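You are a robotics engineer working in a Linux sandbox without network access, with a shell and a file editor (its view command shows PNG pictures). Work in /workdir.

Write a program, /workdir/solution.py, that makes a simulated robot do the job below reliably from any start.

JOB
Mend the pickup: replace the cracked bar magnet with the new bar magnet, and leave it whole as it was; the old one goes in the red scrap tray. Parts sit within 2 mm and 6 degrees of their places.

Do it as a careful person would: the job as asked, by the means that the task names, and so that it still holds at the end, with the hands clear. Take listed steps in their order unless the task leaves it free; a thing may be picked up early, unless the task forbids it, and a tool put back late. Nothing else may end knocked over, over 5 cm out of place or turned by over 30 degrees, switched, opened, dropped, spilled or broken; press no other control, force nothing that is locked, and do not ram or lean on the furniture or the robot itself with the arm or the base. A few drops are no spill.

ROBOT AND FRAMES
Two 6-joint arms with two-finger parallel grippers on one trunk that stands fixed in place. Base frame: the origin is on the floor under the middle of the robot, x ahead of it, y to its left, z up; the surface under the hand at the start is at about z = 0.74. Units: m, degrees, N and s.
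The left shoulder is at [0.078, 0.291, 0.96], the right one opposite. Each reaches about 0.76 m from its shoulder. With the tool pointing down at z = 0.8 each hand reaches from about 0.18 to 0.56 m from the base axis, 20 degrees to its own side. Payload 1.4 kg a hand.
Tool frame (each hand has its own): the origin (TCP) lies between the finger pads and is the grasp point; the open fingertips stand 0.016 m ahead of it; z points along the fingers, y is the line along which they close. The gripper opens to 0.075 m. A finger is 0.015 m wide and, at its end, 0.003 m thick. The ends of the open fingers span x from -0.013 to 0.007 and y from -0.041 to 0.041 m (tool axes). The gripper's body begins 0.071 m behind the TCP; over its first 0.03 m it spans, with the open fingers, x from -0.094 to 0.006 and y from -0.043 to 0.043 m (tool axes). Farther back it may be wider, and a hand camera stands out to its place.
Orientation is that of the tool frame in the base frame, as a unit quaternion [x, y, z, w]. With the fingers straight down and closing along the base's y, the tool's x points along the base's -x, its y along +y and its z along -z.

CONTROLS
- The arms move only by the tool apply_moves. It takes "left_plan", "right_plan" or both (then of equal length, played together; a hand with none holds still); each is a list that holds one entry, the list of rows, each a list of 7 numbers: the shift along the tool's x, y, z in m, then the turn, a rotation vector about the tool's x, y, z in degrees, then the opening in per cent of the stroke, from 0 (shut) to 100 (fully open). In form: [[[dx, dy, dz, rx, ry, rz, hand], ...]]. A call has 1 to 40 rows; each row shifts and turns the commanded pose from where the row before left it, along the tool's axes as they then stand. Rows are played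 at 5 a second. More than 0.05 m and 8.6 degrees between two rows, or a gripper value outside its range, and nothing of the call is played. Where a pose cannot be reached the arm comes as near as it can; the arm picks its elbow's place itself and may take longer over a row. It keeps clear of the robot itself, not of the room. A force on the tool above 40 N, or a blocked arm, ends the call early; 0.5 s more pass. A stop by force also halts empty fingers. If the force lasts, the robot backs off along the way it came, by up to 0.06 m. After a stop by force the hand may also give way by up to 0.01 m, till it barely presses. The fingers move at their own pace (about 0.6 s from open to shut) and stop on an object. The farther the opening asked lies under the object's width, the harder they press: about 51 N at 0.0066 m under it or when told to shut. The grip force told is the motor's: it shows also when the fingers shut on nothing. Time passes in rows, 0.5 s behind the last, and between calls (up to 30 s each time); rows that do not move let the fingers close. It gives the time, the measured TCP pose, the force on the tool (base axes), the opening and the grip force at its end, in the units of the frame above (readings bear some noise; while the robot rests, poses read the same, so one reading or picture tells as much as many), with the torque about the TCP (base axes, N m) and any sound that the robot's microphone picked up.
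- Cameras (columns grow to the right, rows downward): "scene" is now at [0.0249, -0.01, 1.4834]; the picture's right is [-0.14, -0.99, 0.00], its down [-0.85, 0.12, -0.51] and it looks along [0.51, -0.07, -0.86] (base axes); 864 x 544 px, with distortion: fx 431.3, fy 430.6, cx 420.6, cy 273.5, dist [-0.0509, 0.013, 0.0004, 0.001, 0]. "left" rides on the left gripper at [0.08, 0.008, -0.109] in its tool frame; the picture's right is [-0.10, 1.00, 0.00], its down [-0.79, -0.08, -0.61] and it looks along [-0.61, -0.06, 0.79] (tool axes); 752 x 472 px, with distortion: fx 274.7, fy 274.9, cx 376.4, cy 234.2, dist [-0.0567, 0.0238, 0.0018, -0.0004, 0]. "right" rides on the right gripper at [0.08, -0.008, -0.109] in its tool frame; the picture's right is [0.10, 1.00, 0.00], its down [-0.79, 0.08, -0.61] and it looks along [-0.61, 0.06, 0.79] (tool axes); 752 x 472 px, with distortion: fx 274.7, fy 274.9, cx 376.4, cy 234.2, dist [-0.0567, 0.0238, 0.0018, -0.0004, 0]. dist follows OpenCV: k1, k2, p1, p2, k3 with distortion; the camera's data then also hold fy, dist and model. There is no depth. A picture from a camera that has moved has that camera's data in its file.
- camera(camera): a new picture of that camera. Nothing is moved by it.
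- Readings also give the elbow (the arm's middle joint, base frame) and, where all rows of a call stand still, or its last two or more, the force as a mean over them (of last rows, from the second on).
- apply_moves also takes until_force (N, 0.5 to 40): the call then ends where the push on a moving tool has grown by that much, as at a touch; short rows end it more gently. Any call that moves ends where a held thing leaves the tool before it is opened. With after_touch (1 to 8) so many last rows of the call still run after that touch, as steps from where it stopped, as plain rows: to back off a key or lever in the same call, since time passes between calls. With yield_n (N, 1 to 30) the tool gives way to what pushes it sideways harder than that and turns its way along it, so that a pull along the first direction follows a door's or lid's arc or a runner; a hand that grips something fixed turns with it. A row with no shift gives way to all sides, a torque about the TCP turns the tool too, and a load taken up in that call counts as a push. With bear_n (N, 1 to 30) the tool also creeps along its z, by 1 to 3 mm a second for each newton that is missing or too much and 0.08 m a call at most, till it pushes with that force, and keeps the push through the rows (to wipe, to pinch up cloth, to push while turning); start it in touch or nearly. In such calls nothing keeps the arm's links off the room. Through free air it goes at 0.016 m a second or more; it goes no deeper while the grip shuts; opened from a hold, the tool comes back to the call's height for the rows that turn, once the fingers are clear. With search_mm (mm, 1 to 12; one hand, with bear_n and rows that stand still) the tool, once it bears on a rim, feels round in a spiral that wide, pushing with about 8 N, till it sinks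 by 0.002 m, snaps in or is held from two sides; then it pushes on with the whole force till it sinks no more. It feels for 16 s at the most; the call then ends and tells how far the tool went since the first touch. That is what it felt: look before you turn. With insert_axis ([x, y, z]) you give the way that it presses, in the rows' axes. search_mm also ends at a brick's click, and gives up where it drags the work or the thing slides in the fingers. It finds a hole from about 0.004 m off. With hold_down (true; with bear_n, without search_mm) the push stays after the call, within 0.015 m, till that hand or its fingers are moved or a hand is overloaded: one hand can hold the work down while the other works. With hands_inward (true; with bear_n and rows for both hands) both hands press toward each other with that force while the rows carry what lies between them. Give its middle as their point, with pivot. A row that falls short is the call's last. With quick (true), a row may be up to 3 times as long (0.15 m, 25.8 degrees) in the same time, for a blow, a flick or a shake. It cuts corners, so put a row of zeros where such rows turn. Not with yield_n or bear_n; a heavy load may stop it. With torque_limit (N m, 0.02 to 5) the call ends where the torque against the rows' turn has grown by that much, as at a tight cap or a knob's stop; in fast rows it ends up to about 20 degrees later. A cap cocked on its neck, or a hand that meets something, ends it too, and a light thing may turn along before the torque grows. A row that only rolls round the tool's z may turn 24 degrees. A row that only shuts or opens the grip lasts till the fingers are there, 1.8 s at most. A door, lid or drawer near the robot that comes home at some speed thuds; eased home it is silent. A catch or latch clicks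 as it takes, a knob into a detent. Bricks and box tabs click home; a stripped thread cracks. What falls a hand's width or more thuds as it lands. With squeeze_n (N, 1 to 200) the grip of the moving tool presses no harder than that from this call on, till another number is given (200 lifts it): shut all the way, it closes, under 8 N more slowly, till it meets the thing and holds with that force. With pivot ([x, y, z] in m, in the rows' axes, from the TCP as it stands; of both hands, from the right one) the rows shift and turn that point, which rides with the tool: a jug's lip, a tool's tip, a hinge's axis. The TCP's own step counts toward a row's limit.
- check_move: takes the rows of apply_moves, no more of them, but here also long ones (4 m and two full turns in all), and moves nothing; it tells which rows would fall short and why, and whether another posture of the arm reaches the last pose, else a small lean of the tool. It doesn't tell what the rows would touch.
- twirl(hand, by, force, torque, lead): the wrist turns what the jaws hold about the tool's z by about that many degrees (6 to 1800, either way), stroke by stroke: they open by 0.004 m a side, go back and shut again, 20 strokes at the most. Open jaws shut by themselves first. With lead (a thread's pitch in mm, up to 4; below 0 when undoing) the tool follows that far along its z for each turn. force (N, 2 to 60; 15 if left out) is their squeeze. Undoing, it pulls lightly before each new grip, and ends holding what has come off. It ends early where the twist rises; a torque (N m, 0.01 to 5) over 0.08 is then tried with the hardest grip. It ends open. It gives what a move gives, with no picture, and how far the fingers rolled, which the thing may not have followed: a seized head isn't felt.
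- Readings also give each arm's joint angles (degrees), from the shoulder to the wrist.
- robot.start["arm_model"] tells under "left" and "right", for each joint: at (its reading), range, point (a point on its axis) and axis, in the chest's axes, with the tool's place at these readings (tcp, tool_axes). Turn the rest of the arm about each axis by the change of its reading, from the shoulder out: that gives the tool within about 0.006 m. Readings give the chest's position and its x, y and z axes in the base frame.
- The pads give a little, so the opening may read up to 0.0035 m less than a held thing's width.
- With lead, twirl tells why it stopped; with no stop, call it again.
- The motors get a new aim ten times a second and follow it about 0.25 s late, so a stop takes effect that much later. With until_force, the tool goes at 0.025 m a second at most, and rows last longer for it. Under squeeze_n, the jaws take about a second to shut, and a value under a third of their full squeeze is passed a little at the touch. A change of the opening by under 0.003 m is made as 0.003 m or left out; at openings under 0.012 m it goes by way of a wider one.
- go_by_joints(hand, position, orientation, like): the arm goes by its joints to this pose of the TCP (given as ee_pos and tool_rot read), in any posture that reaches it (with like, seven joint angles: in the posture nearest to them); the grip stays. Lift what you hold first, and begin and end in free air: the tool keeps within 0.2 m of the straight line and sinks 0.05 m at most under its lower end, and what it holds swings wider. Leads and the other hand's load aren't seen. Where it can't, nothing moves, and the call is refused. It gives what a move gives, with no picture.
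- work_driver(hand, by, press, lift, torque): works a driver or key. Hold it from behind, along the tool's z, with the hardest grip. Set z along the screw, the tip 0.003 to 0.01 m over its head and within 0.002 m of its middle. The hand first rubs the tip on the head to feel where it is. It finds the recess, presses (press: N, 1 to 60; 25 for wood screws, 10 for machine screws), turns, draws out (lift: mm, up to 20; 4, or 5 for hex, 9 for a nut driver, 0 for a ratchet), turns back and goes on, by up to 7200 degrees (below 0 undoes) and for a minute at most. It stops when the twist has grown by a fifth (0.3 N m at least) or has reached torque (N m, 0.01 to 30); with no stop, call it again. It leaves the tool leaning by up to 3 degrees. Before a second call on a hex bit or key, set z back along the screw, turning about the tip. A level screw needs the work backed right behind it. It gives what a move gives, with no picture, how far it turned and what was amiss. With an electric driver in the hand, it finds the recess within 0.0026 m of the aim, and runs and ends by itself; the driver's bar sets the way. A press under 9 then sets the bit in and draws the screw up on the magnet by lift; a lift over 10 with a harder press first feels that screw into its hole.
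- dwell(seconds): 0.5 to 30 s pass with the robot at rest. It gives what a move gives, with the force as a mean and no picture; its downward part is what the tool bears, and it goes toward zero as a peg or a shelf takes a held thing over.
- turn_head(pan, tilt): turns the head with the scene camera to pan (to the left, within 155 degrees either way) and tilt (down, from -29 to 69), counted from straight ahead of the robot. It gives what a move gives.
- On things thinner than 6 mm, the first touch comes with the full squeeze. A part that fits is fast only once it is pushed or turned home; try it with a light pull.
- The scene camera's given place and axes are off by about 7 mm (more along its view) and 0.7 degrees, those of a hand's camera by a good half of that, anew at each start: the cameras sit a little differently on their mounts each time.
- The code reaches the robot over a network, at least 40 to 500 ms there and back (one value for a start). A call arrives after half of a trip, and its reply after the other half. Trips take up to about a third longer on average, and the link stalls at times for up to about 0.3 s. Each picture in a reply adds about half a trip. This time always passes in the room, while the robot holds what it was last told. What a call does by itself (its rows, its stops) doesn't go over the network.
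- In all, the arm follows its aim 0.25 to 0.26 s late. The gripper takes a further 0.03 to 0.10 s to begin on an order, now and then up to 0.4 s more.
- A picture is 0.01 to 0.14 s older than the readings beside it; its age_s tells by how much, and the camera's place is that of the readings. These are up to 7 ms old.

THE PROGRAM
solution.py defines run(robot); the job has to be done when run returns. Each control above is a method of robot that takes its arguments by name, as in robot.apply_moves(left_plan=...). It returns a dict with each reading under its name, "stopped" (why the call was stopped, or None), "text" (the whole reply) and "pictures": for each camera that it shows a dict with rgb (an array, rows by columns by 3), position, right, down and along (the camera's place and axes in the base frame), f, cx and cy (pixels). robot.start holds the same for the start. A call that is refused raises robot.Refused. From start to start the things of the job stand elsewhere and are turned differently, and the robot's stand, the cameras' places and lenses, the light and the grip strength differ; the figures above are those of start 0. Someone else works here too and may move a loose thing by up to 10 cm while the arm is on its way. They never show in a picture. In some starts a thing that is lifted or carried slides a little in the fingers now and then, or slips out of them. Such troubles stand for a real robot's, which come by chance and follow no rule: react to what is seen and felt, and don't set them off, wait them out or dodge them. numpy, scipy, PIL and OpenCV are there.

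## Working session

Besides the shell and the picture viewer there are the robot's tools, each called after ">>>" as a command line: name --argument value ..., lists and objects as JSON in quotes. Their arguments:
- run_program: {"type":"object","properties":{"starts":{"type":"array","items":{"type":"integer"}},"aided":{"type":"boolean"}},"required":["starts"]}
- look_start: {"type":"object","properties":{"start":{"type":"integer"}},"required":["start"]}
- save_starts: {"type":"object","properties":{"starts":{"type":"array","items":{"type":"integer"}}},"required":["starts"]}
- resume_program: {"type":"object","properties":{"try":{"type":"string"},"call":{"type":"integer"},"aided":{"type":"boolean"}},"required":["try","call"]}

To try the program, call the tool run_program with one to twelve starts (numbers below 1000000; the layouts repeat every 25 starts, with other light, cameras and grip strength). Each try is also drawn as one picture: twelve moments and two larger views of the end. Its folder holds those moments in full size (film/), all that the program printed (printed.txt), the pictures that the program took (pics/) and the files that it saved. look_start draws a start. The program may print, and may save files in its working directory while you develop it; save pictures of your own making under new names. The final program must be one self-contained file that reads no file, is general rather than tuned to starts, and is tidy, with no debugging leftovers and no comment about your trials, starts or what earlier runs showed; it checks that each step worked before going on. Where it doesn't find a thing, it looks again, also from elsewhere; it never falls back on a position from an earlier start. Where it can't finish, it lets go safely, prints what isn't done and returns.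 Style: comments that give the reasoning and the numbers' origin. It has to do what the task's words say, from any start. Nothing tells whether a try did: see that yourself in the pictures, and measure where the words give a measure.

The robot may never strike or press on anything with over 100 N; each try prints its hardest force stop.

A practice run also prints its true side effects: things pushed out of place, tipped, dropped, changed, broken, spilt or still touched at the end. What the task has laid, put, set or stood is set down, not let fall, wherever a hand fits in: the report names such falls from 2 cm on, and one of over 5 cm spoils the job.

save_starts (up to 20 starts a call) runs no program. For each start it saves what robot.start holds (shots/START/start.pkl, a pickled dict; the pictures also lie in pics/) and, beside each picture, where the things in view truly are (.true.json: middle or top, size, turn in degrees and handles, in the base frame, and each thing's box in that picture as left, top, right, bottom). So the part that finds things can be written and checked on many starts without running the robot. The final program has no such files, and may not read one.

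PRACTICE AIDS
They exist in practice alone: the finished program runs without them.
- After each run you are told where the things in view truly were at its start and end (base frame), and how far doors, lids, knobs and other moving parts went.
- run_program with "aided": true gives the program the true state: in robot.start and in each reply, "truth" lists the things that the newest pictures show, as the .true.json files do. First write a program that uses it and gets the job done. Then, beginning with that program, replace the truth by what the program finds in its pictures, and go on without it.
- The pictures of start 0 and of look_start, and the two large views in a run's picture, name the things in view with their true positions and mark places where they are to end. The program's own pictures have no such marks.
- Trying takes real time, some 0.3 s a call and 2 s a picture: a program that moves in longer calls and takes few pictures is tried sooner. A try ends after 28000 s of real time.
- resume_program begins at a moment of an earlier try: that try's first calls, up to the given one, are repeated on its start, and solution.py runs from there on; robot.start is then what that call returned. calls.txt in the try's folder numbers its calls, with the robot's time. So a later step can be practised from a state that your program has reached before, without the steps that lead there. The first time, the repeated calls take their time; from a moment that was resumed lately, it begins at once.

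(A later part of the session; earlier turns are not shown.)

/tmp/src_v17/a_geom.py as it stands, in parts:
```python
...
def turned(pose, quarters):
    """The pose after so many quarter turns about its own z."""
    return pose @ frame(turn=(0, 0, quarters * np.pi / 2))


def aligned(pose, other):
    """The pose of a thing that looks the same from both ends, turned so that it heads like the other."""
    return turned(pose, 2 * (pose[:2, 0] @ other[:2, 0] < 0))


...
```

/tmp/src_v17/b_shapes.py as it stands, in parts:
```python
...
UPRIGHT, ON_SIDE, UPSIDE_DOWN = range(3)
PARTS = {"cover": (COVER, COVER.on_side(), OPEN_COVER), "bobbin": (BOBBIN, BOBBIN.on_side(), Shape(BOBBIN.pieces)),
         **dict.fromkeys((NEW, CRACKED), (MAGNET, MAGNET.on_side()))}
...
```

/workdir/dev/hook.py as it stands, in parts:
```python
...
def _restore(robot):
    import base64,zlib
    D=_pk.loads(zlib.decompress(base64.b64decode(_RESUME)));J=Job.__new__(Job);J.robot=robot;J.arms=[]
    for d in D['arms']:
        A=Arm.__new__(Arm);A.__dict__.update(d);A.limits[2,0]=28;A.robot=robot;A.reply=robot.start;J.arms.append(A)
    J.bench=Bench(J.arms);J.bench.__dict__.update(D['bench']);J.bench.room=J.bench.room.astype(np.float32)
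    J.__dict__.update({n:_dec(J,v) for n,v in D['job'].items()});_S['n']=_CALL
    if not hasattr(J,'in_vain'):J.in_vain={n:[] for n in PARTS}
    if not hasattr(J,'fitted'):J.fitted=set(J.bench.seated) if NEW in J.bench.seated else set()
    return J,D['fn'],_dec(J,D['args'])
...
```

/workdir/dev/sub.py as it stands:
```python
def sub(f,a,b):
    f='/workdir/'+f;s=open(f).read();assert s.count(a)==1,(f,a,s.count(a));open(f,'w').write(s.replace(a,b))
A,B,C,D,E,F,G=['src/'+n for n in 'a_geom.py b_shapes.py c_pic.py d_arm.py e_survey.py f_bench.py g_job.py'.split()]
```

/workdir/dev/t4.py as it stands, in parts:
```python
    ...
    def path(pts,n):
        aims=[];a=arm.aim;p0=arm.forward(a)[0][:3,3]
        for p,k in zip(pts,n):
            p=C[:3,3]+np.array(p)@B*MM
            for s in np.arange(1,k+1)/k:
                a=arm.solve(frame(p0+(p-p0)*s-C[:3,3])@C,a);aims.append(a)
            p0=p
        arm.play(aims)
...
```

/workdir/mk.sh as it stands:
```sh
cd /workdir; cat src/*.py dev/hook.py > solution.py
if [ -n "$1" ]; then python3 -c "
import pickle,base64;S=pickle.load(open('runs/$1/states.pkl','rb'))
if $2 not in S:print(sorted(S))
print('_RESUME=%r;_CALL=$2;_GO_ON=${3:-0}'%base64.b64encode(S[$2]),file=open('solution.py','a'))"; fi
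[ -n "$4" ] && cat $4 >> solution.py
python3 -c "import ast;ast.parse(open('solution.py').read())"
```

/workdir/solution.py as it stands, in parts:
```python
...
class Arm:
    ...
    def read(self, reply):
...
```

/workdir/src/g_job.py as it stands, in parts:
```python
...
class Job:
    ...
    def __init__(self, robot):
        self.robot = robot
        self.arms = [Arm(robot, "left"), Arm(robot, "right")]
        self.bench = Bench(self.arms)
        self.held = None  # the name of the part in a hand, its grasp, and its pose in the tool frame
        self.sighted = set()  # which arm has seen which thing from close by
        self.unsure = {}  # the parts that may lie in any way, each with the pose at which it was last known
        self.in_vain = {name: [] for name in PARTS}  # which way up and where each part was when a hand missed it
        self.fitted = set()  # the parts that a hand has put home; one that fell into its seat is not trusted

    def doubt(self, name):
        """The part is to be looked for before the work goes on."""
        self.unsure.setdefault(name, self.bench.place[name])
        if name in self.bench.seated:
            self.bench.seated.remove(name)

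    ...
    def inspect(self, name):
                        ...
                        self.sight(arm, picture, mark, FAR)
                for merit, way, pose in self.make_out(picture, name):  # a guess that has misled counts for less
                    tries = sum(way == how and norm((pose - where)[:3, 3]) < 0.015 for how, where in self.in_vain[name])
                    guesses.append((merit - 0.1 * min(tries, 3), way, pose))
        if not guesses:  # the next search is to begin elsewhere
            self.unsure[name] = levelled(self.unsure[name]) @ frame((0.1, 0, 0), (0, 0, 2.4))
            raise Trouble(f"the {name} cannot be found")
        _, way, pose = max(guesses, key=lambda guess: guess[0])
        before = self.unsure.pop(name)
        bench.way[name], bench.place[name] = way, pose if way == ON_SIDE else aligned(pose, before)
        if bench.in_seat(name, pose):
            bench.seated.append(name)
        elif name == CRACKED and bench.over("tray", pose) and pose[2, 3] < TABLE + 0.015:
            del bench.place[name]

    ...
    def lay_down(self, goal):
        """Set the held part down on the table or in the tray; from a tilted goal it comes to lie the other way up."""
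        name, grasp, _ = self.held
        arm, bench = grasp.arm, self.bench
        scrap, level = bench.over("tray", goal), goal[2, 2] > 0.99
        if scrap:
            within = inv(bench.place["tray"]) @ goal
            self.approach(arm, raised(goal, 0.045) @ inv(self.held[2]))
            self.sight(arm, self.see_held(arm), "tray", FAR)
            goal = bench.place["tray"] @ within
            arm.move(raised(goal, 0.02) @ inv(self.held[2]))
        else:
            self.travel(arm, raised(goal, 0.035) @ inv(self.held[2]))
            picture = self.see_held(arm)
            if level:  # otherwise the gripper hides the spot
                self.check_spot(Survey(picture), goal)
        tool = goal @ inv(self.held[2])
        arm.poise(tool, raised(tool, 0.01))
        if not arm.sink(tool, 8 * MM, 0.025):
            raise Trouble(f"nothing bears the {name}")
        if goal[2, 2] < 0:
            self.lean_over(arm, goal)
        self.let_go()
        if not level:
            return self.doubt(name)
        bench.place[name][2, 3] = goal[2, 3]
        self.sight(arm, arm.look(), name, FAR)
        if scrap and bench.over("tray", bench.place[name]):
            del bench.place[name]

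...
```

```bash
cd /workdir && rm -rf /tmp/src_v18 && cp -r src /tmp/src_v18 && cat src/*.py > solution.py && python3 -c "import ast;ast.parse(open('solution.py').read())" && grep -n "open(\|pickle\|_say\|truth\|import " solution.py; wc -l solution.py; md5sum solution.py; python3 -m pyflakes solution.py 2>&1 | head
```

```text
11:from collections import Counter
12:from contextlib import suppress
13:from functools import cache
14:from itertools import islice
16:import cv2
17:import numpy as np
18:from numpy.linalg import inv, norm
19:from scipy.spatial import ConvexHull
20:from scipy.spatial.transform import Rotation
1683 solution.py
9e1386943cedb9f6f37f26790edf39a2  solution.py
python3.13: No module named pyflakes
```

>>> run_program --starts '[325,326,327,328,329,330,331,332,333,334,335,336]'

```text
start 325: the program ran to its end; ended at 496 s after 251 calls; force stops 0; side effects: none; picture: runs/082_start325/film.png
truly, at the start (base frame, m): new bar magnet middle [0.382, 0.03, 0.743], turned 75.0 degrees; wound bobbin middle [0.495, 0.08, 0.782], turned -90.0 degrees; pickup cover middle [0.495, 0.08, 0.779], turned -90.0 degrees; red scrap tray top [0.505, -0.21, 0.744], turned -90.0 degrees; magnet rest middle [0.425, -0.09, 0.744], turned -90.0 degrees; red scrap tray middle [0.505, -0.21, 0.752], turned -90.0 degrees; pickup leaflet middle [0.678, 0.198, 0.873], turned -88.0 degrees
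truly, at the end (base frame, m): wound bobbin middle [0.495, 0.08, 0.782], turned -89.0 degrees; pickup cover middle [0.495, 0.08, 0.779], turned -90.0 degrees; cracked bar magnet middle [0.506, -0.208, 0.747], turned 1.0 degrees; red scrap tray top [0.505, -0.208, 0.744], turned -90.0 degrees; red scrap tray middle [0.505, -0.208, 0.752], turned -90.0 degrees; magnet rest middle [0.425, -0.09, 0.744], turned -90.0 degrees
Done: the new magnet is in the pickup, and the cracked one is in the scrap tray.

start 326: the program ran to its end; ended at 518 s after 261 calls; force stops 0; side effects: none; picture: runs/082_start326/film.png
truly, at the start (base frame, m): new bar magnet middle [0.523, 0.129, 0.743], turned 166.0 degrees; wound bobbin middle [0.545, 0.23, 0.782], turned -90.0 degrees; pickup cover middle [0.545, 0.23, 0.779], turned -90.0 degrees; red scrap tray top [0.555, -0.06, 0.744], turned -90.0 degrees; magnet rest middle [0.475, 0.06, 0.744], turned -90.0 degrees; red scrap tray middle [0.555, -0.06, 0.752], turned -90.0 degrees; pickup leaflet middle [0.718, 0.386, 0.873], turned -97.0 degrees
truly, at the end (base frame, m): wound bobbin middle [0.545, 0.23, 0.782], turned -91.0 degrees; pickup cover middle [0.545, 0.23, 0.779], turned -91.0 degrees; cracked bar magnet middle [0.557, -0.059, 0.747], turned 0.0 degrees; red scrap tray top [0.555, -0.06, 0.744], turned -90.0 degrees
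Done: the new magnet is in the pickup, and the cracked one is in the scrap tray.

start 327: the program ran to its end; ended at 504 s after 288 calls; force stops 0; side effects: none; picture: runs/082_start327/film.png
truly, at the start (base frame, m): new bar magnet middle [0.452, 0.205, 0.743], turned -75.0 degrees; wound bobbin middle [0.545, 0.13, 0.782], turned -90.0 degrees; pickup cover middle [0.545, 0.13, 0.779], turned -90.0 degrees; red scrap tray top [0.555, -0.16, 0.744], turned -90.0 degrees; magnet rest middle [0.475, -0.04, 0.744], turned -90.0 degrees; red scrap tray middle [0.555, -0.16, 0.752], turned -90.0 degrees
truly, at the end (base frame, m): wound bobbin middle [0.545, 0.13, 0.782], turned -90.0 degrees; pickup cover middle [0.545, 0.13, 0.779], turned -89.0 degrees; cracked bar magnet middle [0.562, -0.158, 0.747], turned 0.0 degrees; red scrap tray top [0.555, -0.16, 0.744], turned -90.0 degrees; red scrap tray middle [0.555, -0.16, 0.752], turned -90.0 degrees
Done: the new magnet is in the pickup, and the cracked one is in the scrap tray.

start 328: the program ran to its end; ended at 538 s after 261 calls; force stops 0; side effects: none; picture: runs/082_start328/film.png
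truly, at the start (base frame, m): new bar magnet middle [0.404, 0.084, 0.743], turned 59.0 degrees; wound bobbin middle [0.545, 0.13, 0.782], turned -90.0 degrees; pickup cover middle [0.545, 0.13, 0.779], turned -90.0 degrees; red scrap tray top [0.555, -0.16, 0.744], turned -90.0 degrees; magnet rest middle [0.475, -0.04, 0.744], turned -90.0 degrees; red scrap tray middle [0.555, -0.16, 0.752], turned -90.0 degrees
truly, at the end (base frame, m): wound bobbin middle [0.545, 0.13, 0.782], turned -90.0 degrees; pickup cover middle [0.545, 0.13, 0.779], turned -90.0 degrees; cracked bar magnet middle [0.56, -0.16, 0.747], turned 0.0 degrees; red scrap tray top [0.555, -0.16, 0.744], turned -90.0 degrees
Done: the new magnet is in the pickup, and the cracked one is in the scrap tray.

start 329: the program ran to its end; ended at 467 s after 252 calls; force stops 0; side effects: none; picture: runs/082_start329/film.png
truly, at the start (base frame, m): new bar magnet middle [0.449, 0.122, 0.743], turned 120.0 degrees; wound bobbin middle [0.545, 0.18, 0.782], turned -90.0 degrees; pickup cover middle [0.545, 0.18, 0.779], turned -90.0 degrees; red scrap tray top [0.555, -0.11, 0.744], turned -90.0 degrees; magnet rest middle [0.475, 0.01, 0.744], turned -90.0 degrees; red scrap tray middle [0.555, -0.11, 0.752], turned -90.0 degrees; pickup leaflet middle [0.739, 0.333, 0.873], turned -92.0 degrees
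truly, at the end (base frame, m): wound bobbin middle [0.546, 0.18, 0.782], turned -90.0 degrees; pickup cover middle [0.545, 0.18, 0.779], turned -90.0 degrees; cracked bar magnet middle [0.55, -0.11, 0.747], turned 0.0 degrees; red scrap tray top [0.556, -0.11, 0.744], turned -90.0 degrees
Done: the new magnet is in the pickup, and the cracked one is in the scrap tray.

start 330: the program ran to its end; ended at 463 s after 251 calls; force stops 0; side effects: none; picture: runs/082_start330/film.png
truly, at the start (base frame, m): new bar magnet middle [0.401, 0.052, 0.743], turned 112.0 degrees; wound bobbin middle [0.545, 0.18, 0.782], turned -90.0 degrees; pickup cover middle [0.545, 0.18, 0.779], turned -90.0 degrees; red scrap tray top [0.555, -0.11, 0.744], turned -90.0 degrees; magnet rest middle [0.475, 0.01, 0.744], turned -90.0 degrees; red scrap tray middle [0.555, -0.11, 0.752], turned -90.0 degrees; pickup leaflet middle [0.748, 0.276, 0.873], turned -90.0 degrees
truly, at the end (base frame, m): wound bobbin middle [0.545, 0.18, 0.782], turned -90.0 degrees; pickup cover middle [0.545, 0.18, 0.779], turned -90.0 degrees; cracked bar magnet middle [0.555, -0.107, 0.747], turned -180.0 degrees; red scrap tray top [0.555, -0.111, 0.744], turned -90.0 degrees
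Done: the new magnet is in the pickup, and the cracked one is in the scrap tray.

start 331: the program ran to its end; ended at 532 s after 286 calls; force stops 0; side effects: none; picture: runs/082_start331/film.png
truly, at the start (base frame, m): new bar magnet middle [0.35, 0.196, 0.743], turned 58.0 degrees; wound bobbin middle [0.495, 0.18, 0.782], turned -90.0 degrees; pickup cover middle [0.495, 0.18, 0.779], turned -90.0 degrees; red scrap tray top [0.505, -0.11, 0.744], turned -90.0 degrees; magnet rest middle [0.425, 0.01, 0.744], turned -90.0 degrees; red scrap tray middle [0.505, -0.11, 0.752], turned -90.0 degrees; pickup leaflet middle [0.66, 0.283, 0.873], turned -94.0 degrees
truly, at the end (base frame, m): wound bobbin middle [0.494, 0.18, 0.782], turned -90.0 degrees; pickup cover middle [0.495, 0.18, 0.779], turned -90.0 degrees; cracked bar magnet middle [0.508, -0.108, 0.747], turned 1.0 degrees; red scrap tray top [0.505, -0.11, 0.744], turned -90.0 degrees
Done: the new magnet is in the pickup, and the cracked one is in the scrap tray.

start 332: the program ran to its end; ended at 440 s after 224 calls; force stops 0; side effects: none; picture: runs/082_start332/film.png
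truly, at the start (base frame, m): new bar magnet middle [0.359, -0.141, 0.743], turned -127.0 degrees; wound bobbin middle [0.495, 0.08, 0.782], turned -90.0 degrees; pickup cover middle [0.495, 0.08, 0.779], turned -90.0 degrees; red scrap tray top [0.505, -0.21, 0.744], turned -90.0 degrees; magnet rest middle [0.425, -0.09, 0.744], turned -90.0 degrees; red scrap tray middle [0.505, -0.21, 0.752], turned -90.0 degrees
truly, at the end (base frame, m): wound bobbin middle [0.495, 0.081, 0.782], turned -90.0 degrees; pickup cover middle [0.495, 0.08, 0.779], turned -90.0 degrees; cracked bar magnet middle [0.506, -0.208, 0.747], turned -179.0 degrees; red scrap tray top [0.505, -0.21, 0.744], turned -90.0 degrees; red scrap tray middle [0.505, -0.21, 0.752], turned -90.0 degrees; magnet rest middle [0.425, -0.09, 0.744], turned -90.0 degrees
Done: the new magnet is in the pickup, and the cracked one is in the scrap tray.

start 333: the program ran to its end; ended at 456 s after 239 calls; force stops 0; side effects: none; picture: runs/082_start333/film.png
truly, at the start (base frame, m): new bar magnet middle [0.544, 0.181, 0.743], turned 138.0 degrees; wound bobbin middle [0.495, 0.08, 0.782], turned -90.0 degrees; pickup cover middle [0.495, 0.08, 0.779], turned -90.0 degrees; red scrap tray top [0.505, -0.21, 0.744], turned -90.0 degrees; magnet rest middle [0.425, -0.09, 0.744], turned -90.0 degrees; red scrap tray middle [0.505, -0.21, 0.752], turned -90.0 degrees; pickup leaflet middle [0.695, 0.213, 0.873], turned -89.0 degrees
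truly, at the end (base frame, m): wound bobbin middle [0.495, 0.081, 0.782], turned -90.0 degrees; pickup cover middle [0.495, 0.08, 0.779], turned -90.0 degrees; cracked bar magnet middle [0.514, -0.207, 0.747], turned 180.0 degrees; red scrap tray top [0.505, -0.21, 0.744], turned -90.0 degrees; red scrap tray middle [0.505, -0.21, 0.752], turned -90.0 degrees; magnet rest middle [0.425, -0.09, 0.744], turned -90.0 degrees
Done: the new magnet is in the pickup, and the cracked one is in the scrap tray.

start 334: the program ran to its end; ended at 512 s after 267 calls; force stops 0; side effects: none; picture: runs/082_start334/film.png
truly, at the start (base frame, m): new bar magnet middle [0.54, 0.029, 0.743], turned 33.0 degrees; wound bobbin middle [0.495, 0.13, 0.782], turned -90.0 degrees; pickup cover middle [0.495, 0.13, 0.779], turned -90.0 degrees; red scrap tray top [0.505, -0.16, 0.744], turned -90.0 degrees; magnet rest middle [0.425, -0.04, 0.744], turned -90.0 degrees; red scrap tray middle [0.505, -0.16, 0.752], turned -90.0 degrees
truly, at the end (base frame, m): wound bobbin middle [0.495, 0.13, 0.782], turned -90.0 degrees; pickup cover middle [0.495, 0.13, 0.779], turned -90.0 degrees; cracked bar magnet middle [0.512, -0.158, 0.747], turned 1.0 degrees; red scrap tray top [0.505, -0.16, 0.744], turned -90.0 degrees; red scrap tray middle [0.505, -0.16, 0.752], turned -90.0 degrees
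Done: the new magnet is in the pickup, and the cracked one is in the scrap tray.

start 335: the program ran to its end; ended at 880 s after 380 calls; force stops 0; side effects: none; picture: runs/082_start335/film.png
truly, at the start (base frame, m): new bar magnet middle [0.453, 0.052, 0.743], turned -169.0 degrees; wound bobbin middle [0.545, 0.13, 0.782], turned -90.0 degrees; pickup cover middle [0.545, 0.13, 0.779], turned -90.0 degrees; red scrap tray top [0.555, -0.16, 0.744], turned -90.0 degrees; magnet rest middle [0.475, -0.04, 0.744], turned -90.0 degrees; red scrap tray middle [0.555, -0.16, 0.752], turned -90.0 degrees
truly, at the end (base frame, m): wound bobbin middle [0.545, 0.131, 0.782], turned 90.0 degrees; pickup cover middle [0.545, 0.13, 0.779], turned -89.0 degrees; cracked bar magnet middle [0.558, -0.157, 0.747], turned 0.0 degrees; red scrap tray top [0.555, -0.16, 0.744], turned -90.0 degrees
Done: the new magnet is in the pickup, and the cracked one is in the scrap tray.

start 336: the program ran to its end; ended at 501 s after 239 calls; force stops 0; side effects: none; picture: runs/082_start336/film.png
truly, at the start (base frame, m): new bar magnet middle [0.358, 0.087, 0.743], turned 107.0 degrees; wound bobbin middle [0.495, 0.18, 0.782], turned -90.0 degrees; pickup cover middle [0.495, 0.18, 0.779], turned -90.0 degrees; red scrap tray top [0.505, -0.11, 0.744], turned -90.0 degrees; magnet rest middle [0.425, 0.01, 0.744], turned -90.0 degrees; red scrap tray middle [0.505, -0.11, 0.752], turned -90.0 degrees; pickup leaflet middle [0.637, 0.329, 0.873], turned -87.0 degrees
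truly, at the end (base frame, m): wound bobbin middle [0.495, 0.18, 0.782], turned -90.0 degrees; pickup cover middle [0.495, 0.18, 0.779], turned -89.0 degrees; cracked bar magnet middle [0.506, -0.11, 0.747], turned -180.0 degrees; red scrap tray top [0.505, -0.11, 0.744], turned -90.0 degrees; pickup leaflet middle [0.637, 0.329, 0.873], turned -87.0 degrees; red scrap tray middle [0.505, -0.11, 0.752], turned -90.0 degrees
Done: the new magnet is in the pickup, and the cracked one is in the scrap tray.
```

View /workdir/runs/082_start335/film.png

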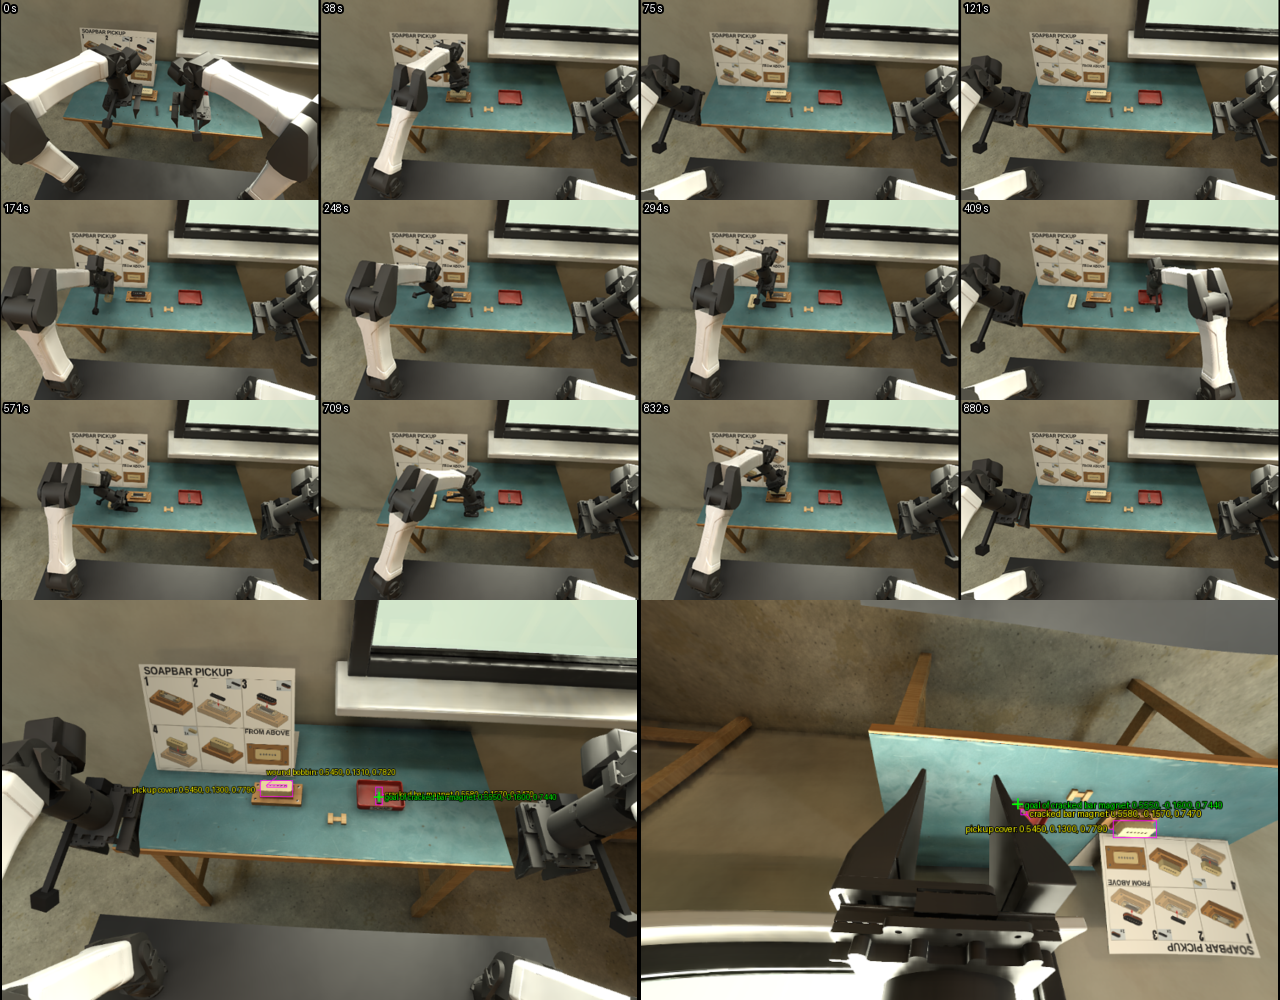

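```bash
cd /workdir && ls runs/082_start335 runs/082_start335/film; grep -a -i "left the\|thud\|stop" runs/082_start335/calls.txt | head; sed -n 1,8p runs/082_start335/calls.txt | cut -c1-200; grep -a -n "turn_head" runs/082_start335/calls.txt
```

```text
runs/082_start335:
calls.txt
film
film.png
pics
printed.txt
solution.py

runs/082_start335/film:
00_0s.png
01_38s.png
02_75s.png
03_121s.png
04_174s.png
05_248s.png
06_294s.png
07_409s.png
08_571s.png
09_709s.png
10_832s.png
11_880s.png
1 4.6 s apply_moves
2 10.0 s apply_moves
3 11.3 s turn_head
4 11.5 s camera
5 20.9 s apply_moves
6 27.8 s apply_moves
7 28.1 s camera
8 32.9 s apply_moves
3:3 11.3 s turn_head
29:29 76.5 s turn_head
39:39 120.3 s turn_head
105:105 261.4 s turn_head
379:379 879.8 s turn_head
```

```bash
cd /workdir && cat > /tmp/e2.py <<'E'
exec(open('/workdir/dev/sub.py').read())
sub(G,'''        self.fitted = set()  # the parts that a hand has put home; one that fell into its seat is not trusted
''','''        self.fitted = set()  # the parts that a hand has put home; one that fell into its seat is not trusted
        self.backward = dict.fromkeys(PARTS, False)  # whether a part's pose points to what was its other end
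''')
sub(G,'''        self.unsure.setdefault(name, self.bench.place[name])
''','''        self.unsure.setdefault(name, turned(self.bench.place[name], 2 * self.backward[name]))
''')
sub(G,'''        before = self.unsure.pop(name)
        bench.way[name], bench.place[name] = way, pose if way == ON_SIDE else aligned(pose, before)
''','''        # It is to go back the same way round, and has most likely rolled over its long side.
        as_before = aligned(pose, self.unsure.pop(name))
        bench.way[name], bench.place[name] = way, pose if way == ON_SIDE else as_before
        self.backward[name] = not np.allclose(bench.place[name], as_before)
''')
sub(G,'''        if not level:
            return self.doubt(name)
''','''        if not level:
            bench.place[name] = aligned(bench.place[name], goal)
            return self.doubt(name)
''')
E
python3 /tmp/e2.py && awk 'length>120' src/*.py; sed -i "s/    if not hasattr(J,'fitted')/    if not hasattr(J,'backward'):J.backward=dict.fromkeys(PARTS,False)\n    if not hasattr(J,'fitted')/" dev/hook.py; sh mk.sh
```

```text
(no output)
```

>>> run_program --starts '[335]' --aided true

```text
start 335: the program ran to its end; ended at 766 s after 357 calls; force stops 0; side effects: none; picture: runs/083_start335/film.png
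truly, at the start (base frame, m): new bar magnet middle [0.453, 0.052, 0.743], turned -169.0 degrees; wound bobbin middle [0.545, 0.13, 0.782], turned -90.0 degrees; pickup cover middle [0.545, 0.13, 0.779], turned -90.0 degrees; red scrap tray top [0.555, -0.16, 0.744], turned -90.0 degrees; magnet rest middle [0.475, -0.04, 0.744], turned -90.0 degrees; red scrap tray middle [0.555, -0.16, 0.752], turned -90.0 degrees
truly, at the end (base frame, m): wound bobbin middle [0.545, 0.13, 0.782], turned -90.0 degrees; pickup cover middle [0.545, 0.13, 0.779], turned -89.0 degrees; cracked bar magnet middle [0.565, -0.158, 0.747], turned 0.0 degrees; red scrap tray top [0.556, -0.16, 0.744], turned -90.0 degrees
120 the right arm stopped: stopped he held thing left t
195 the left hand does not see the 
219 the left arm stopped: stopped  e held thing left th
Done: the new magnet is in the pickup, and the cracked one is in the scrap tray.
```

```bash
cd /workdir && grep -a "INSPECT\|MADE OUT\|TROUBLE\|PICK\|TRANSFER\|SURVEY\|LAY\|heard\|LANDED" runs/083_start335/log.txt | cut -c1-200; sed -n 1,60p runs/083_start335/log.txt | cut -c1-220 | head -45; sed -n 5,42p runs/082_start335/calls.txt | tr '\n' ';'
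```

```text
  4    11 SURVEY body 0 0 0; pickup 547 127 -90; leaflet 646 299 -91; tray 557 -160 -90; rest 477 -41 -90; new magnet 455 49 -168; cracked magnet 547 127 -90; bobbin 547 127 -90; cover 547 127 -90; si
  4    11 TRANSFER cover -> table
  4    11 PICK cover left lean 20 ends False off 0 way 0 at 546.9 127.0 768.0  -0.0  -0.0 -90.1
 27    68     heard: pop
 29    70 LAY 470.0 320.0 740.0  -0.0  -0.0 -90.1
 42    99 TRANSFER bobbin -> table
 42    99 PICK bobbin left lean 30 ends False off 0 way 0 at 546.9 127.0 776.0  -0.0  -0.0 -90.1
 65   136 LAY 450.0 200.0 740.0  -0.0  -0.0 -90.1
 75   158 TRANSFER cracked magnet -> tray
 75   158 PICK cracked magnet left lean 30 ends False off 0 way 0 at 546.9 127.0 769.5  -0.0  -0.0 -90.1
 93   193 LAY 440.0 -120.0 740.0   0.0   0.0 -45.0
103   215 TRANSFER cracked magnet -> tray
103   215 PICK cracked magnet right lean 25 ends False off 0 way 0 at 442.5 -121.7 740.0   0.0   0.0 -45.3
120   257 TROUBLE the right arm stopped: stopped in row 7 (right hand): the held thing left the tool; the commanded pose is now the measured one
126   271 SURVEY body 0 0 0; pickup 547 127 -90; leaflet 646 299 -91; tray 557 -160 -90; rest 477 -41 -90; new magnet 455 49 -168; cracked magnet 445 -126 -35; bobbin 443 199 -92; cover 476 322 -89; s
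126   271 INSPECT cracked magnet 444.7 -125.5 740.0   0.0   0.0 -34.6
129   284 MADE OUT cracked magnet merit 0.94 way 0 447.8 -127.4 740.0   0.0   0.0 -37.2 TRUE 442.0 -125.0 z 3.0 yaw -37.0 tilt 0.0
129   284 TRANSFER cracked magnet -> tray
129   284 PICK cracked magnet right lean 30 ends False off 0 way 0 at 447.8 -127.4 740.0   0.0   0.0 -37.2
145   320 LAY 556.9 -160.3 744.0   0.0   0.0   0.1
157   346 TRANSFER new magnet -> pickup
157   346 PICK new magnet left lean 30 ends False off 0 way 0 at 454.8  49.1 740.0  -0.0  -0.0 -168.3
187   409   LANDED  -0.7  -0.4  -0.6   0.1   1.3  -0.0 TRUE 545.0 130.0 z 33.0 yaw 89.0 tilt 1.0
191   415 TRANSFER bobbin -> pickup
191   415 PICK bobbin left lean 30 ends False off 0 way 0 at 443.4 199.2 740.0  -0.0  -0.0 -91.7
195   424 TROUBLE the left hand does not see the bobbin where it was
200   437 SURVEY body 0 0 0; pickup 547 127 -90; leaflet 646 299 -91; tray 558 -161 -90; rest 477 -41 -90; new magnet 547 127 -90; bobbin 431 286 -89; cover 476 322 -89; sill 562 127 -90
200   437 TRANSFER bobbin -> pickup
200   437 PICK bobbin left lean 10 ends False off 22 way 0 at 430.9 285.5 740.0   0.0   0.0 -89.0
217   477 LAY 440.0  60.0 740.0   0.0   0.0  45.0
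219   489 TROUBLE the left arm stopped: stopped in row 32 (left hand): the held thing left the tool; the commanded pose is now the measured one
225   502 SURVEY body 0 0 0; pickup 547 127 -90; leaflet 646 299 -91; tray 558 -161 -90; rest 477 -41 -90; new magnet 547 127 -90; bobbin 438 94 30; cover 476 322 -89; sill 562 127 -90
225   502 INSPECT bobbin 438.1  93.7 740.0   0.0   0.0  29.9
228   516 MADE OUT bobbin merit 0.87 way 0 436.3  92.6 740.0  -0.0  -0.0 -150.2 TRUE 435.0 96.0 z 6.0 yaw 30.0 tilt 0.0
228   516 TRANSFER bobbin -> pickup
228   516 PICK bobbin left lean 25 ends False off 0 way 0 at 436.3  92.6 740.0   0.0   0.0  29.8
268   598   LANDED  -0.3   0.2   0.6  -0.0   0.3   0.1 TRUE 545.0 129.0 z 42.0 yaw -90.0 tilt 0.0
272   604 TRANSFER cover -> pickup
272   604 PICK cover left lean 25 ends False off 0 way 0 at 475.7 321.9 740.0   0.0   0.0 -89.5
318   684   LANDED  -1.2   0.7  18.4   0.3   2.0   0.2 TRUE 546.0 132.0 z 59.0 yaw -90.0 tilt 0.0
343   725   LANDED  -0.2  -0.1   0.6   0.1   1.3   0.3 TRUE 545.0 130.0 z 40.0 yaw -90.0 tilt 0.0
346   740     heard: snap
357   766 SURVEY body 0 0 0; pickup 547 127 -90; leaflet 646 299 -91; tray 558 -161 -90; rest 477 -41 -90; new magnet 547 127 -90; bobbin 547 127 -90; cover 547 127 -90; sill 562 127 -90
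  0     0       see fingers 0.88  -3.6   0.3   4.6  -0.3   0.1   0.1
  0     0       see fingers 0.87  -4.7   0.4   3.2   0.1   0.4   0.2
  4    11 ODD 
  4    11 SURVEY body 0 0 0; pickup 547 127 -90; leaflet 646 299 -91; tray 557 -160 -90; rest 477 -41 -90; new magnet 455 49 -168; cracked magnet 547 127 -90; bobbin 547 127 -90; cover 547 127 -90; sill 562 127 -90
  4    11       see P3      0.88 -10.8  -6.2  -9.8  -0.6   3.0  -2.7
  4    11       see P3      0.08 -24.8 -34.3 -12.1   2.1   0.3   1.4
  4    11 TRANSFER cover -> table
  4    11 PICK cover left lean 20 ends False off 0 way 0 at 546.9 127.0 768.0  -0.0  -0.0 -90.1
  5    20   grip 50.0 -> 49.9
  5    20   travel left err   2.7  -9.6   6.1  -3.0  -0.6   2.7
  7    27       see P3      0.72   7.8   1.2   2.5  -1.0  -0.4  -0.2
  7    27   travel left err  -0.9  -2.9   2.7  -2.7  -1.6   2.8
 10    34       see P3      0.81   1.2   2.8   1.3   0.1   0.1   0.3
 15    45     nudge  -5.0   3.4  -9.0 |   0.8   2.2  -0.1  left  -0.4  -3.9   0.5 |   0.5   1.0  -0.6  F  -0.9   0.3   0.2
 16    45   steer 1.7 -1.6 h21 y0.1 | 0.8 1.1 h12 y0.3  m0.70 tilt  -0.3  -1.0 elbow 35
 18    51     nudge  -8.3   1.7 -16.8 |   0.3   1.0  -0.3  left   0.2   2.8  -4.1 |  -0.4  -0.6   0.2  F  -0.2  -0.5   1.0
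 20    55     nudge  -1.7   3.5  -8.6 |  -0.4  -0.6   0.2  left  -0.3  -0.0  -3.6 |  -0.5  -1.1  -0.0  F  -0.8   0.5   0.3
 21    57     nudge   3.7  -1.4  -8.1 |  -0.5  -1.1  -0.0  left   1.5  -0.7  -0.8 |  -0.4  -0.6   0.1  F  -1.7   0.6   0.2
 22    57       see P3      0.72   0.1  -0.7   0.1  -0.0   0.1  -0.1
 23    60   grip 0.0 -> 35.8
 26    64       see P3      0.68   0.4   0.3   0.2  -0.1  -0.2   0.2
 27    68     heard: pop
 28    70     move    0.0   0.0  32.0 |  -0.0   0.0   0.0  left   0.1  -0.3  16.7 |  -0.4  -1.5   0.1  F   5.5  -0.9   0.7
 29    70 LAY 470.0 320.0 740.0  -0.0  -0.0 -90.1
 29    70   travel left err  -3.7  -3.7   1.5  -2.6  -1.4   2.2
 36    88     nudge  -0.2   1.9  -5.6 |   0.3  -1.5   0.6  left  -1.2  -1.7  -0.5 |   0.2  -1.0  -0.2  F   0.3  -0.6  -0.1
 37    90     nudge   1.1  -1.5  -5.0 |   0.2  -1.0  -0.2  left  -1.0   0.2  -0.4 |   0.1  -0.4  -0.1  F   0.7   0.6   4.2
 38    93     nudge  -1.0   0.2  -4.9 |   0.1  -0.4  -0.1  left  -1.0   0.2  -4.8 |   0.1  -0.4  -0.1  F  -0.1   0.6   5.6
 40    96   grip 50.0 -> 49.8
 41    99     move    0.3  -0.0  42.0 |  -0.0   0.0  -0.0  left  -2.8  -0.0   0.1 |  -0.1   0.6   0.0  F  -0.1   0.1  -1.3
 42    99       see cover   0.79   0.1  -0.8  -0.5  -1.1  -0.5  -0.2
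 42    99 TRANSFER bobbin -> table
 42    99 PICK bobbin left lean 30 ends False off 0 way 0 at 546.9 127.0 776.0  -0.0  -0.0 -90.1
 43   102   grip 43.1 -> 42.9
 43   102   travel left err  -4.9  -4.2   2.1  -2.2  -2.5   2.2
 46   109       see P2      0.64   2.5   0.3  -0.4   1.8   0.6  -0.3
 49   115     nudge  -2.0   1.5  -9.0 |   1.1   1.4  -0.2  left  -3.3  -1.9  -3.4 |   1.0   1.6  -0.3  F   1.1  -0.5  -0.1
 51   117     nudge  -4.8   1.2  -9.0 |   1.1   1.7  -0.1  left  -1.2   0.1  -1.2 |   1.0   1.1  -0.1  F  -1.7   0.4   0.1
 53   121     nudge  -4.5   0.8  -9.0 |   0.9   1.1  -0.0  left  -0.6  -0.2  -1.9 |   0.8   0.5   0.1  F  -1.3  -0.1   0.7
 55   123     nudge  -2.7   0.5  -6.3 |   0.6   0.5  -0.0  left  -1.1  -0.5  -2.7 |   0.6   0.4  -0.0  F   0.5   0.0   0.5
 56   123   steer -1.7 -0.7 h32 y0.2 | 0.9 0.4 h27 y0.1 | 0.5 0.7 h19 y0.0 | -0.1 0.4 h12 y0.0 | -0.2 0.6 h9 y0.1  m0.62 tilt  -0.6  -0.4 elbow 51
 57   126     nudge  -5.9   1.4 -13.8 |   0.6   0.4  -0.1  left   1.2  -0.6   0.7 |   0.4  -0.5  -0.2  F   0.3   0.5  -0.6
 58   126       see P2      0.64   0.7  -0.3   0.0  -0.0  -0.2   0.1
 59   129     nudge   3.0  -1.9  -3.9 |   0.3  -0.5  -0.0  left   1.2   2.1  -0.0 |   0.3   0.4   0.5  F   0.9  -0.3   0.4
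 60   129       see P2      0.63   2.2  -0.3  -0.1   0.0  -0.0  -0.2
5 20.9 s apply_moves;6 27.8 s apply_moves;7 28.1 s camera;8 32.9 s apply_moves;9 35.3 s apply_moves;10 35.5 s camera;11 38.5 s apply_moves;12 40.9 s apply_moves;13 41.2 s camera;14 43.6 s apply_moves;15 46.0 s apply_moves;16 46.4 s camera;17 48.8 s apply_moves;18 51.1 s apply_moves;19 53.3 s apply_moves;20 55.7 s apply_moves;21 57.9 s apply_moves;22 58.2 s camera;23 60.6 s apply_moves;24 62.7 s apply_moves;25 63.0 s camera;26 66.4 s apply_moves;27 68.0 s apply_moves;28 75.2 s apply_moves;29 76.5 s turn_head;30 76.7 s camera;31 90.3 s apply_moves;32 91.7 s apply_moves;33 92.0 s camera;34 102.0 s apply_moves;35 108.6 s apply_moves;36 111.0 s apply_moves;37 111.3 s camera;38 119.0 s apply_moves;39 120.3 s turn_head;40 120.6 s camera;41 129.9 s apply_moves;42 137.1 s apply_moves;
```

```bash
cd /workdir && ls runs/082_start335/pics | head -40 | tr '\n' ' '; sed -n 43,135p runs/082_start335/calls.txt | grep -a "camera\|head" | tr '\n' ';'
```

```text
000_left.json 000_left.png 000_right.json 000_right.png 000_scene.json 000_scene.png 005_scene.json 005_scene.png 010_left.json 010_left.png 014_left.json 014_left.png 018_left.json 018_left.png 022_left.json 022_left.png 030_left.json 030_left.png 034_left.json 034_left.png 041_scene.json 041_scene.png 045_left.json 045_left.png 051_left.json 051_left.png 055_scene.json 055_scene.png 061_left.json 061_left.png 063_left.json 063_left.png 066_left.json 066_left.png 068_left.json 068_left.png 071_left.json 071_left.png 075_left.json 075_left.png 44 139.8 s camera;46 143.2 s camera;48 145.9 s camera;50 148.7 s camera;53 153.5 s camera;56 158.9 s camera;58 162.5 s camera;63 177.2 s camera;72 195.3 s camera;76 206.6 s camera;78 210.7 s camera;80 213.4 s camera;82 216.6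 s camera;84 219.8 s camera;87 224.7 s camera;89 227.4 s camera;91 230.1 s camera;93 233.4 s camera;96 238.7 s camera;98 241.7 s camera;105 261.4 s turn_head;106 261.7 s camera;109 276.3 s camera;112 300.9 s camera;114 304.1 s camera;116 306.8 s camera;118 309.5 s camera;124 320.4 s camera;126 323.3 s camera;130 334.8 s camera;
```

```bash
cd /workdir && python3 - <<'E'
import cv2,numpy as np,glob,os
fs=sorted(glob.glob('runs/082_start335/pics/*.png'),key=lambda f:int(os.path.basename(f).split('_')[0]))[3:]
sel=fs[3:12]
ims=[]
for f in sel:
    im=cv2.imread(f)
    im=im[60:360,220:620] if 'scene' in f else im[30:330,176:576]
    cv2.putText(im,os.path.basename(f),(5,20),0,.6,(0,255,255),2);ims.append(im)
cv2.imwrite('pics/m1.png',np.vstack([np.hstack(ims[i:i+3]) for i in (0,3,6)]))
E
```

```text
(no output)
```

View /workdir/pics/m1.png

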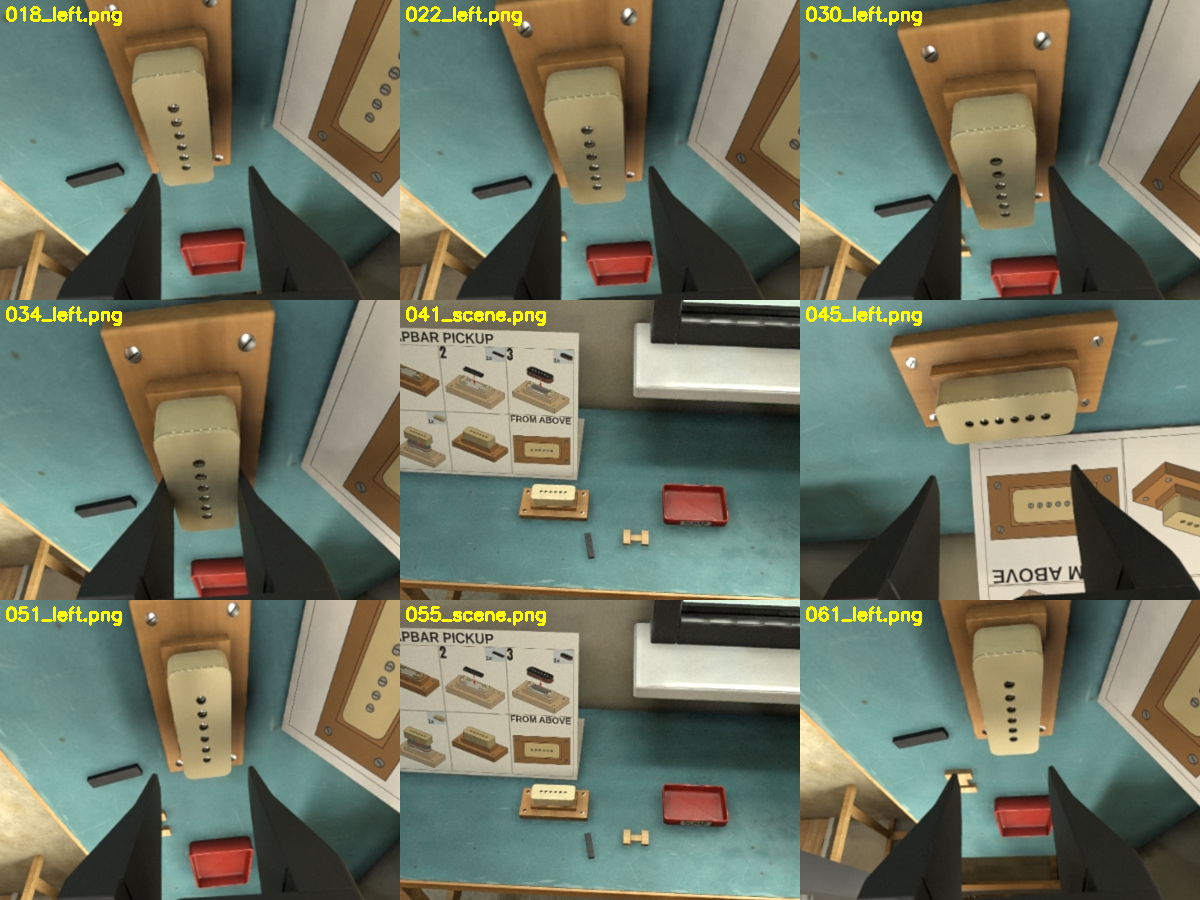

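```bash
cd /workdir && cat dev/fake.py; sh mk.sh; cat dev/fake.py >> solution.py; echo '_SEED=21;_PROB=lambda name,seated:0.3 if "magnet" in name else 0.45;_DIST=(.06,.16)' >> solution.py; python3 -c "import ast;ast.parse(open('solution.py').read())"
```

```text
# ---- dev: drop the held part on the way (open the fingers), as a stand-in for a slip
_FK=dict(n=0,at=None,d=None,rng=None,J=None,seen=set())
_pick0=Job.pick
def _pick1(J,name,grasp):
    _FK['at']=None;_pick0(J,name,grasp)
    if _FK['rng'] is None:_FK['rng']=np.random.default_rng(int(abs(J.robot.start['left_ee_pos'][0]*1e4+J.robot.start['pictures']['scene']['f']*1e3))+_SEED)
    key=(name,J.bench.over('pickup',J.bench.place[name]))
    if key not in _FK['seen'] and _FK['rng'].random()<_PROB(*key):
        _FK.update(at=grasp.arm.reading[:2,3].copy(),d=_FK['rng'].uniform(*_DIST),J=J)
    _FK['seen'].add(key)
Job.pick=_pick1
_play0=Arm.play
def _play1(A,aims,**kw):
    if _FK['at'] is not None and _FK['J'].held and not kw:
        far=[k for k,q in enumerate(aims) if norm(A.forward(q)[0][:2,3]-_FK['at'])>_FK['d']]
        if far:
            k=far[0];aims=aims[:k+2];_FK['at']=None;name,g,_=_FK['J'].held
            poses=[A.forward(q)[0] for q in [A.aim,*aims]]
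            rows=[[*(twist(inv(a)@b)/(1,1,1,DEG,DEG,DEG)).tolist(),A.grip if i<k-1 else (g.width+.008)/.075*100] for i,(a,b) in enumerate(zip(poses,poses[1:]))]
            A.read(A.robot.apply_moves(**{A.hand+'_plan':[rows+[[0]*6+[rows[-1][6]]]*2+[[0]*7]*3]}));A.aim=aims[-1].copy()
            _say('FAKE SLIP',name,'%.0f'%(1000*_FK['d']));_FK['n']+=1
            raise Trouble('the held thing left the tool (fake)')
    _play0(A,aims,**kw)
Arm.play=_play1
_SEED=0;_PROB=lambda name,seated:1.0*seated;_DIST=(.02,.08)
```

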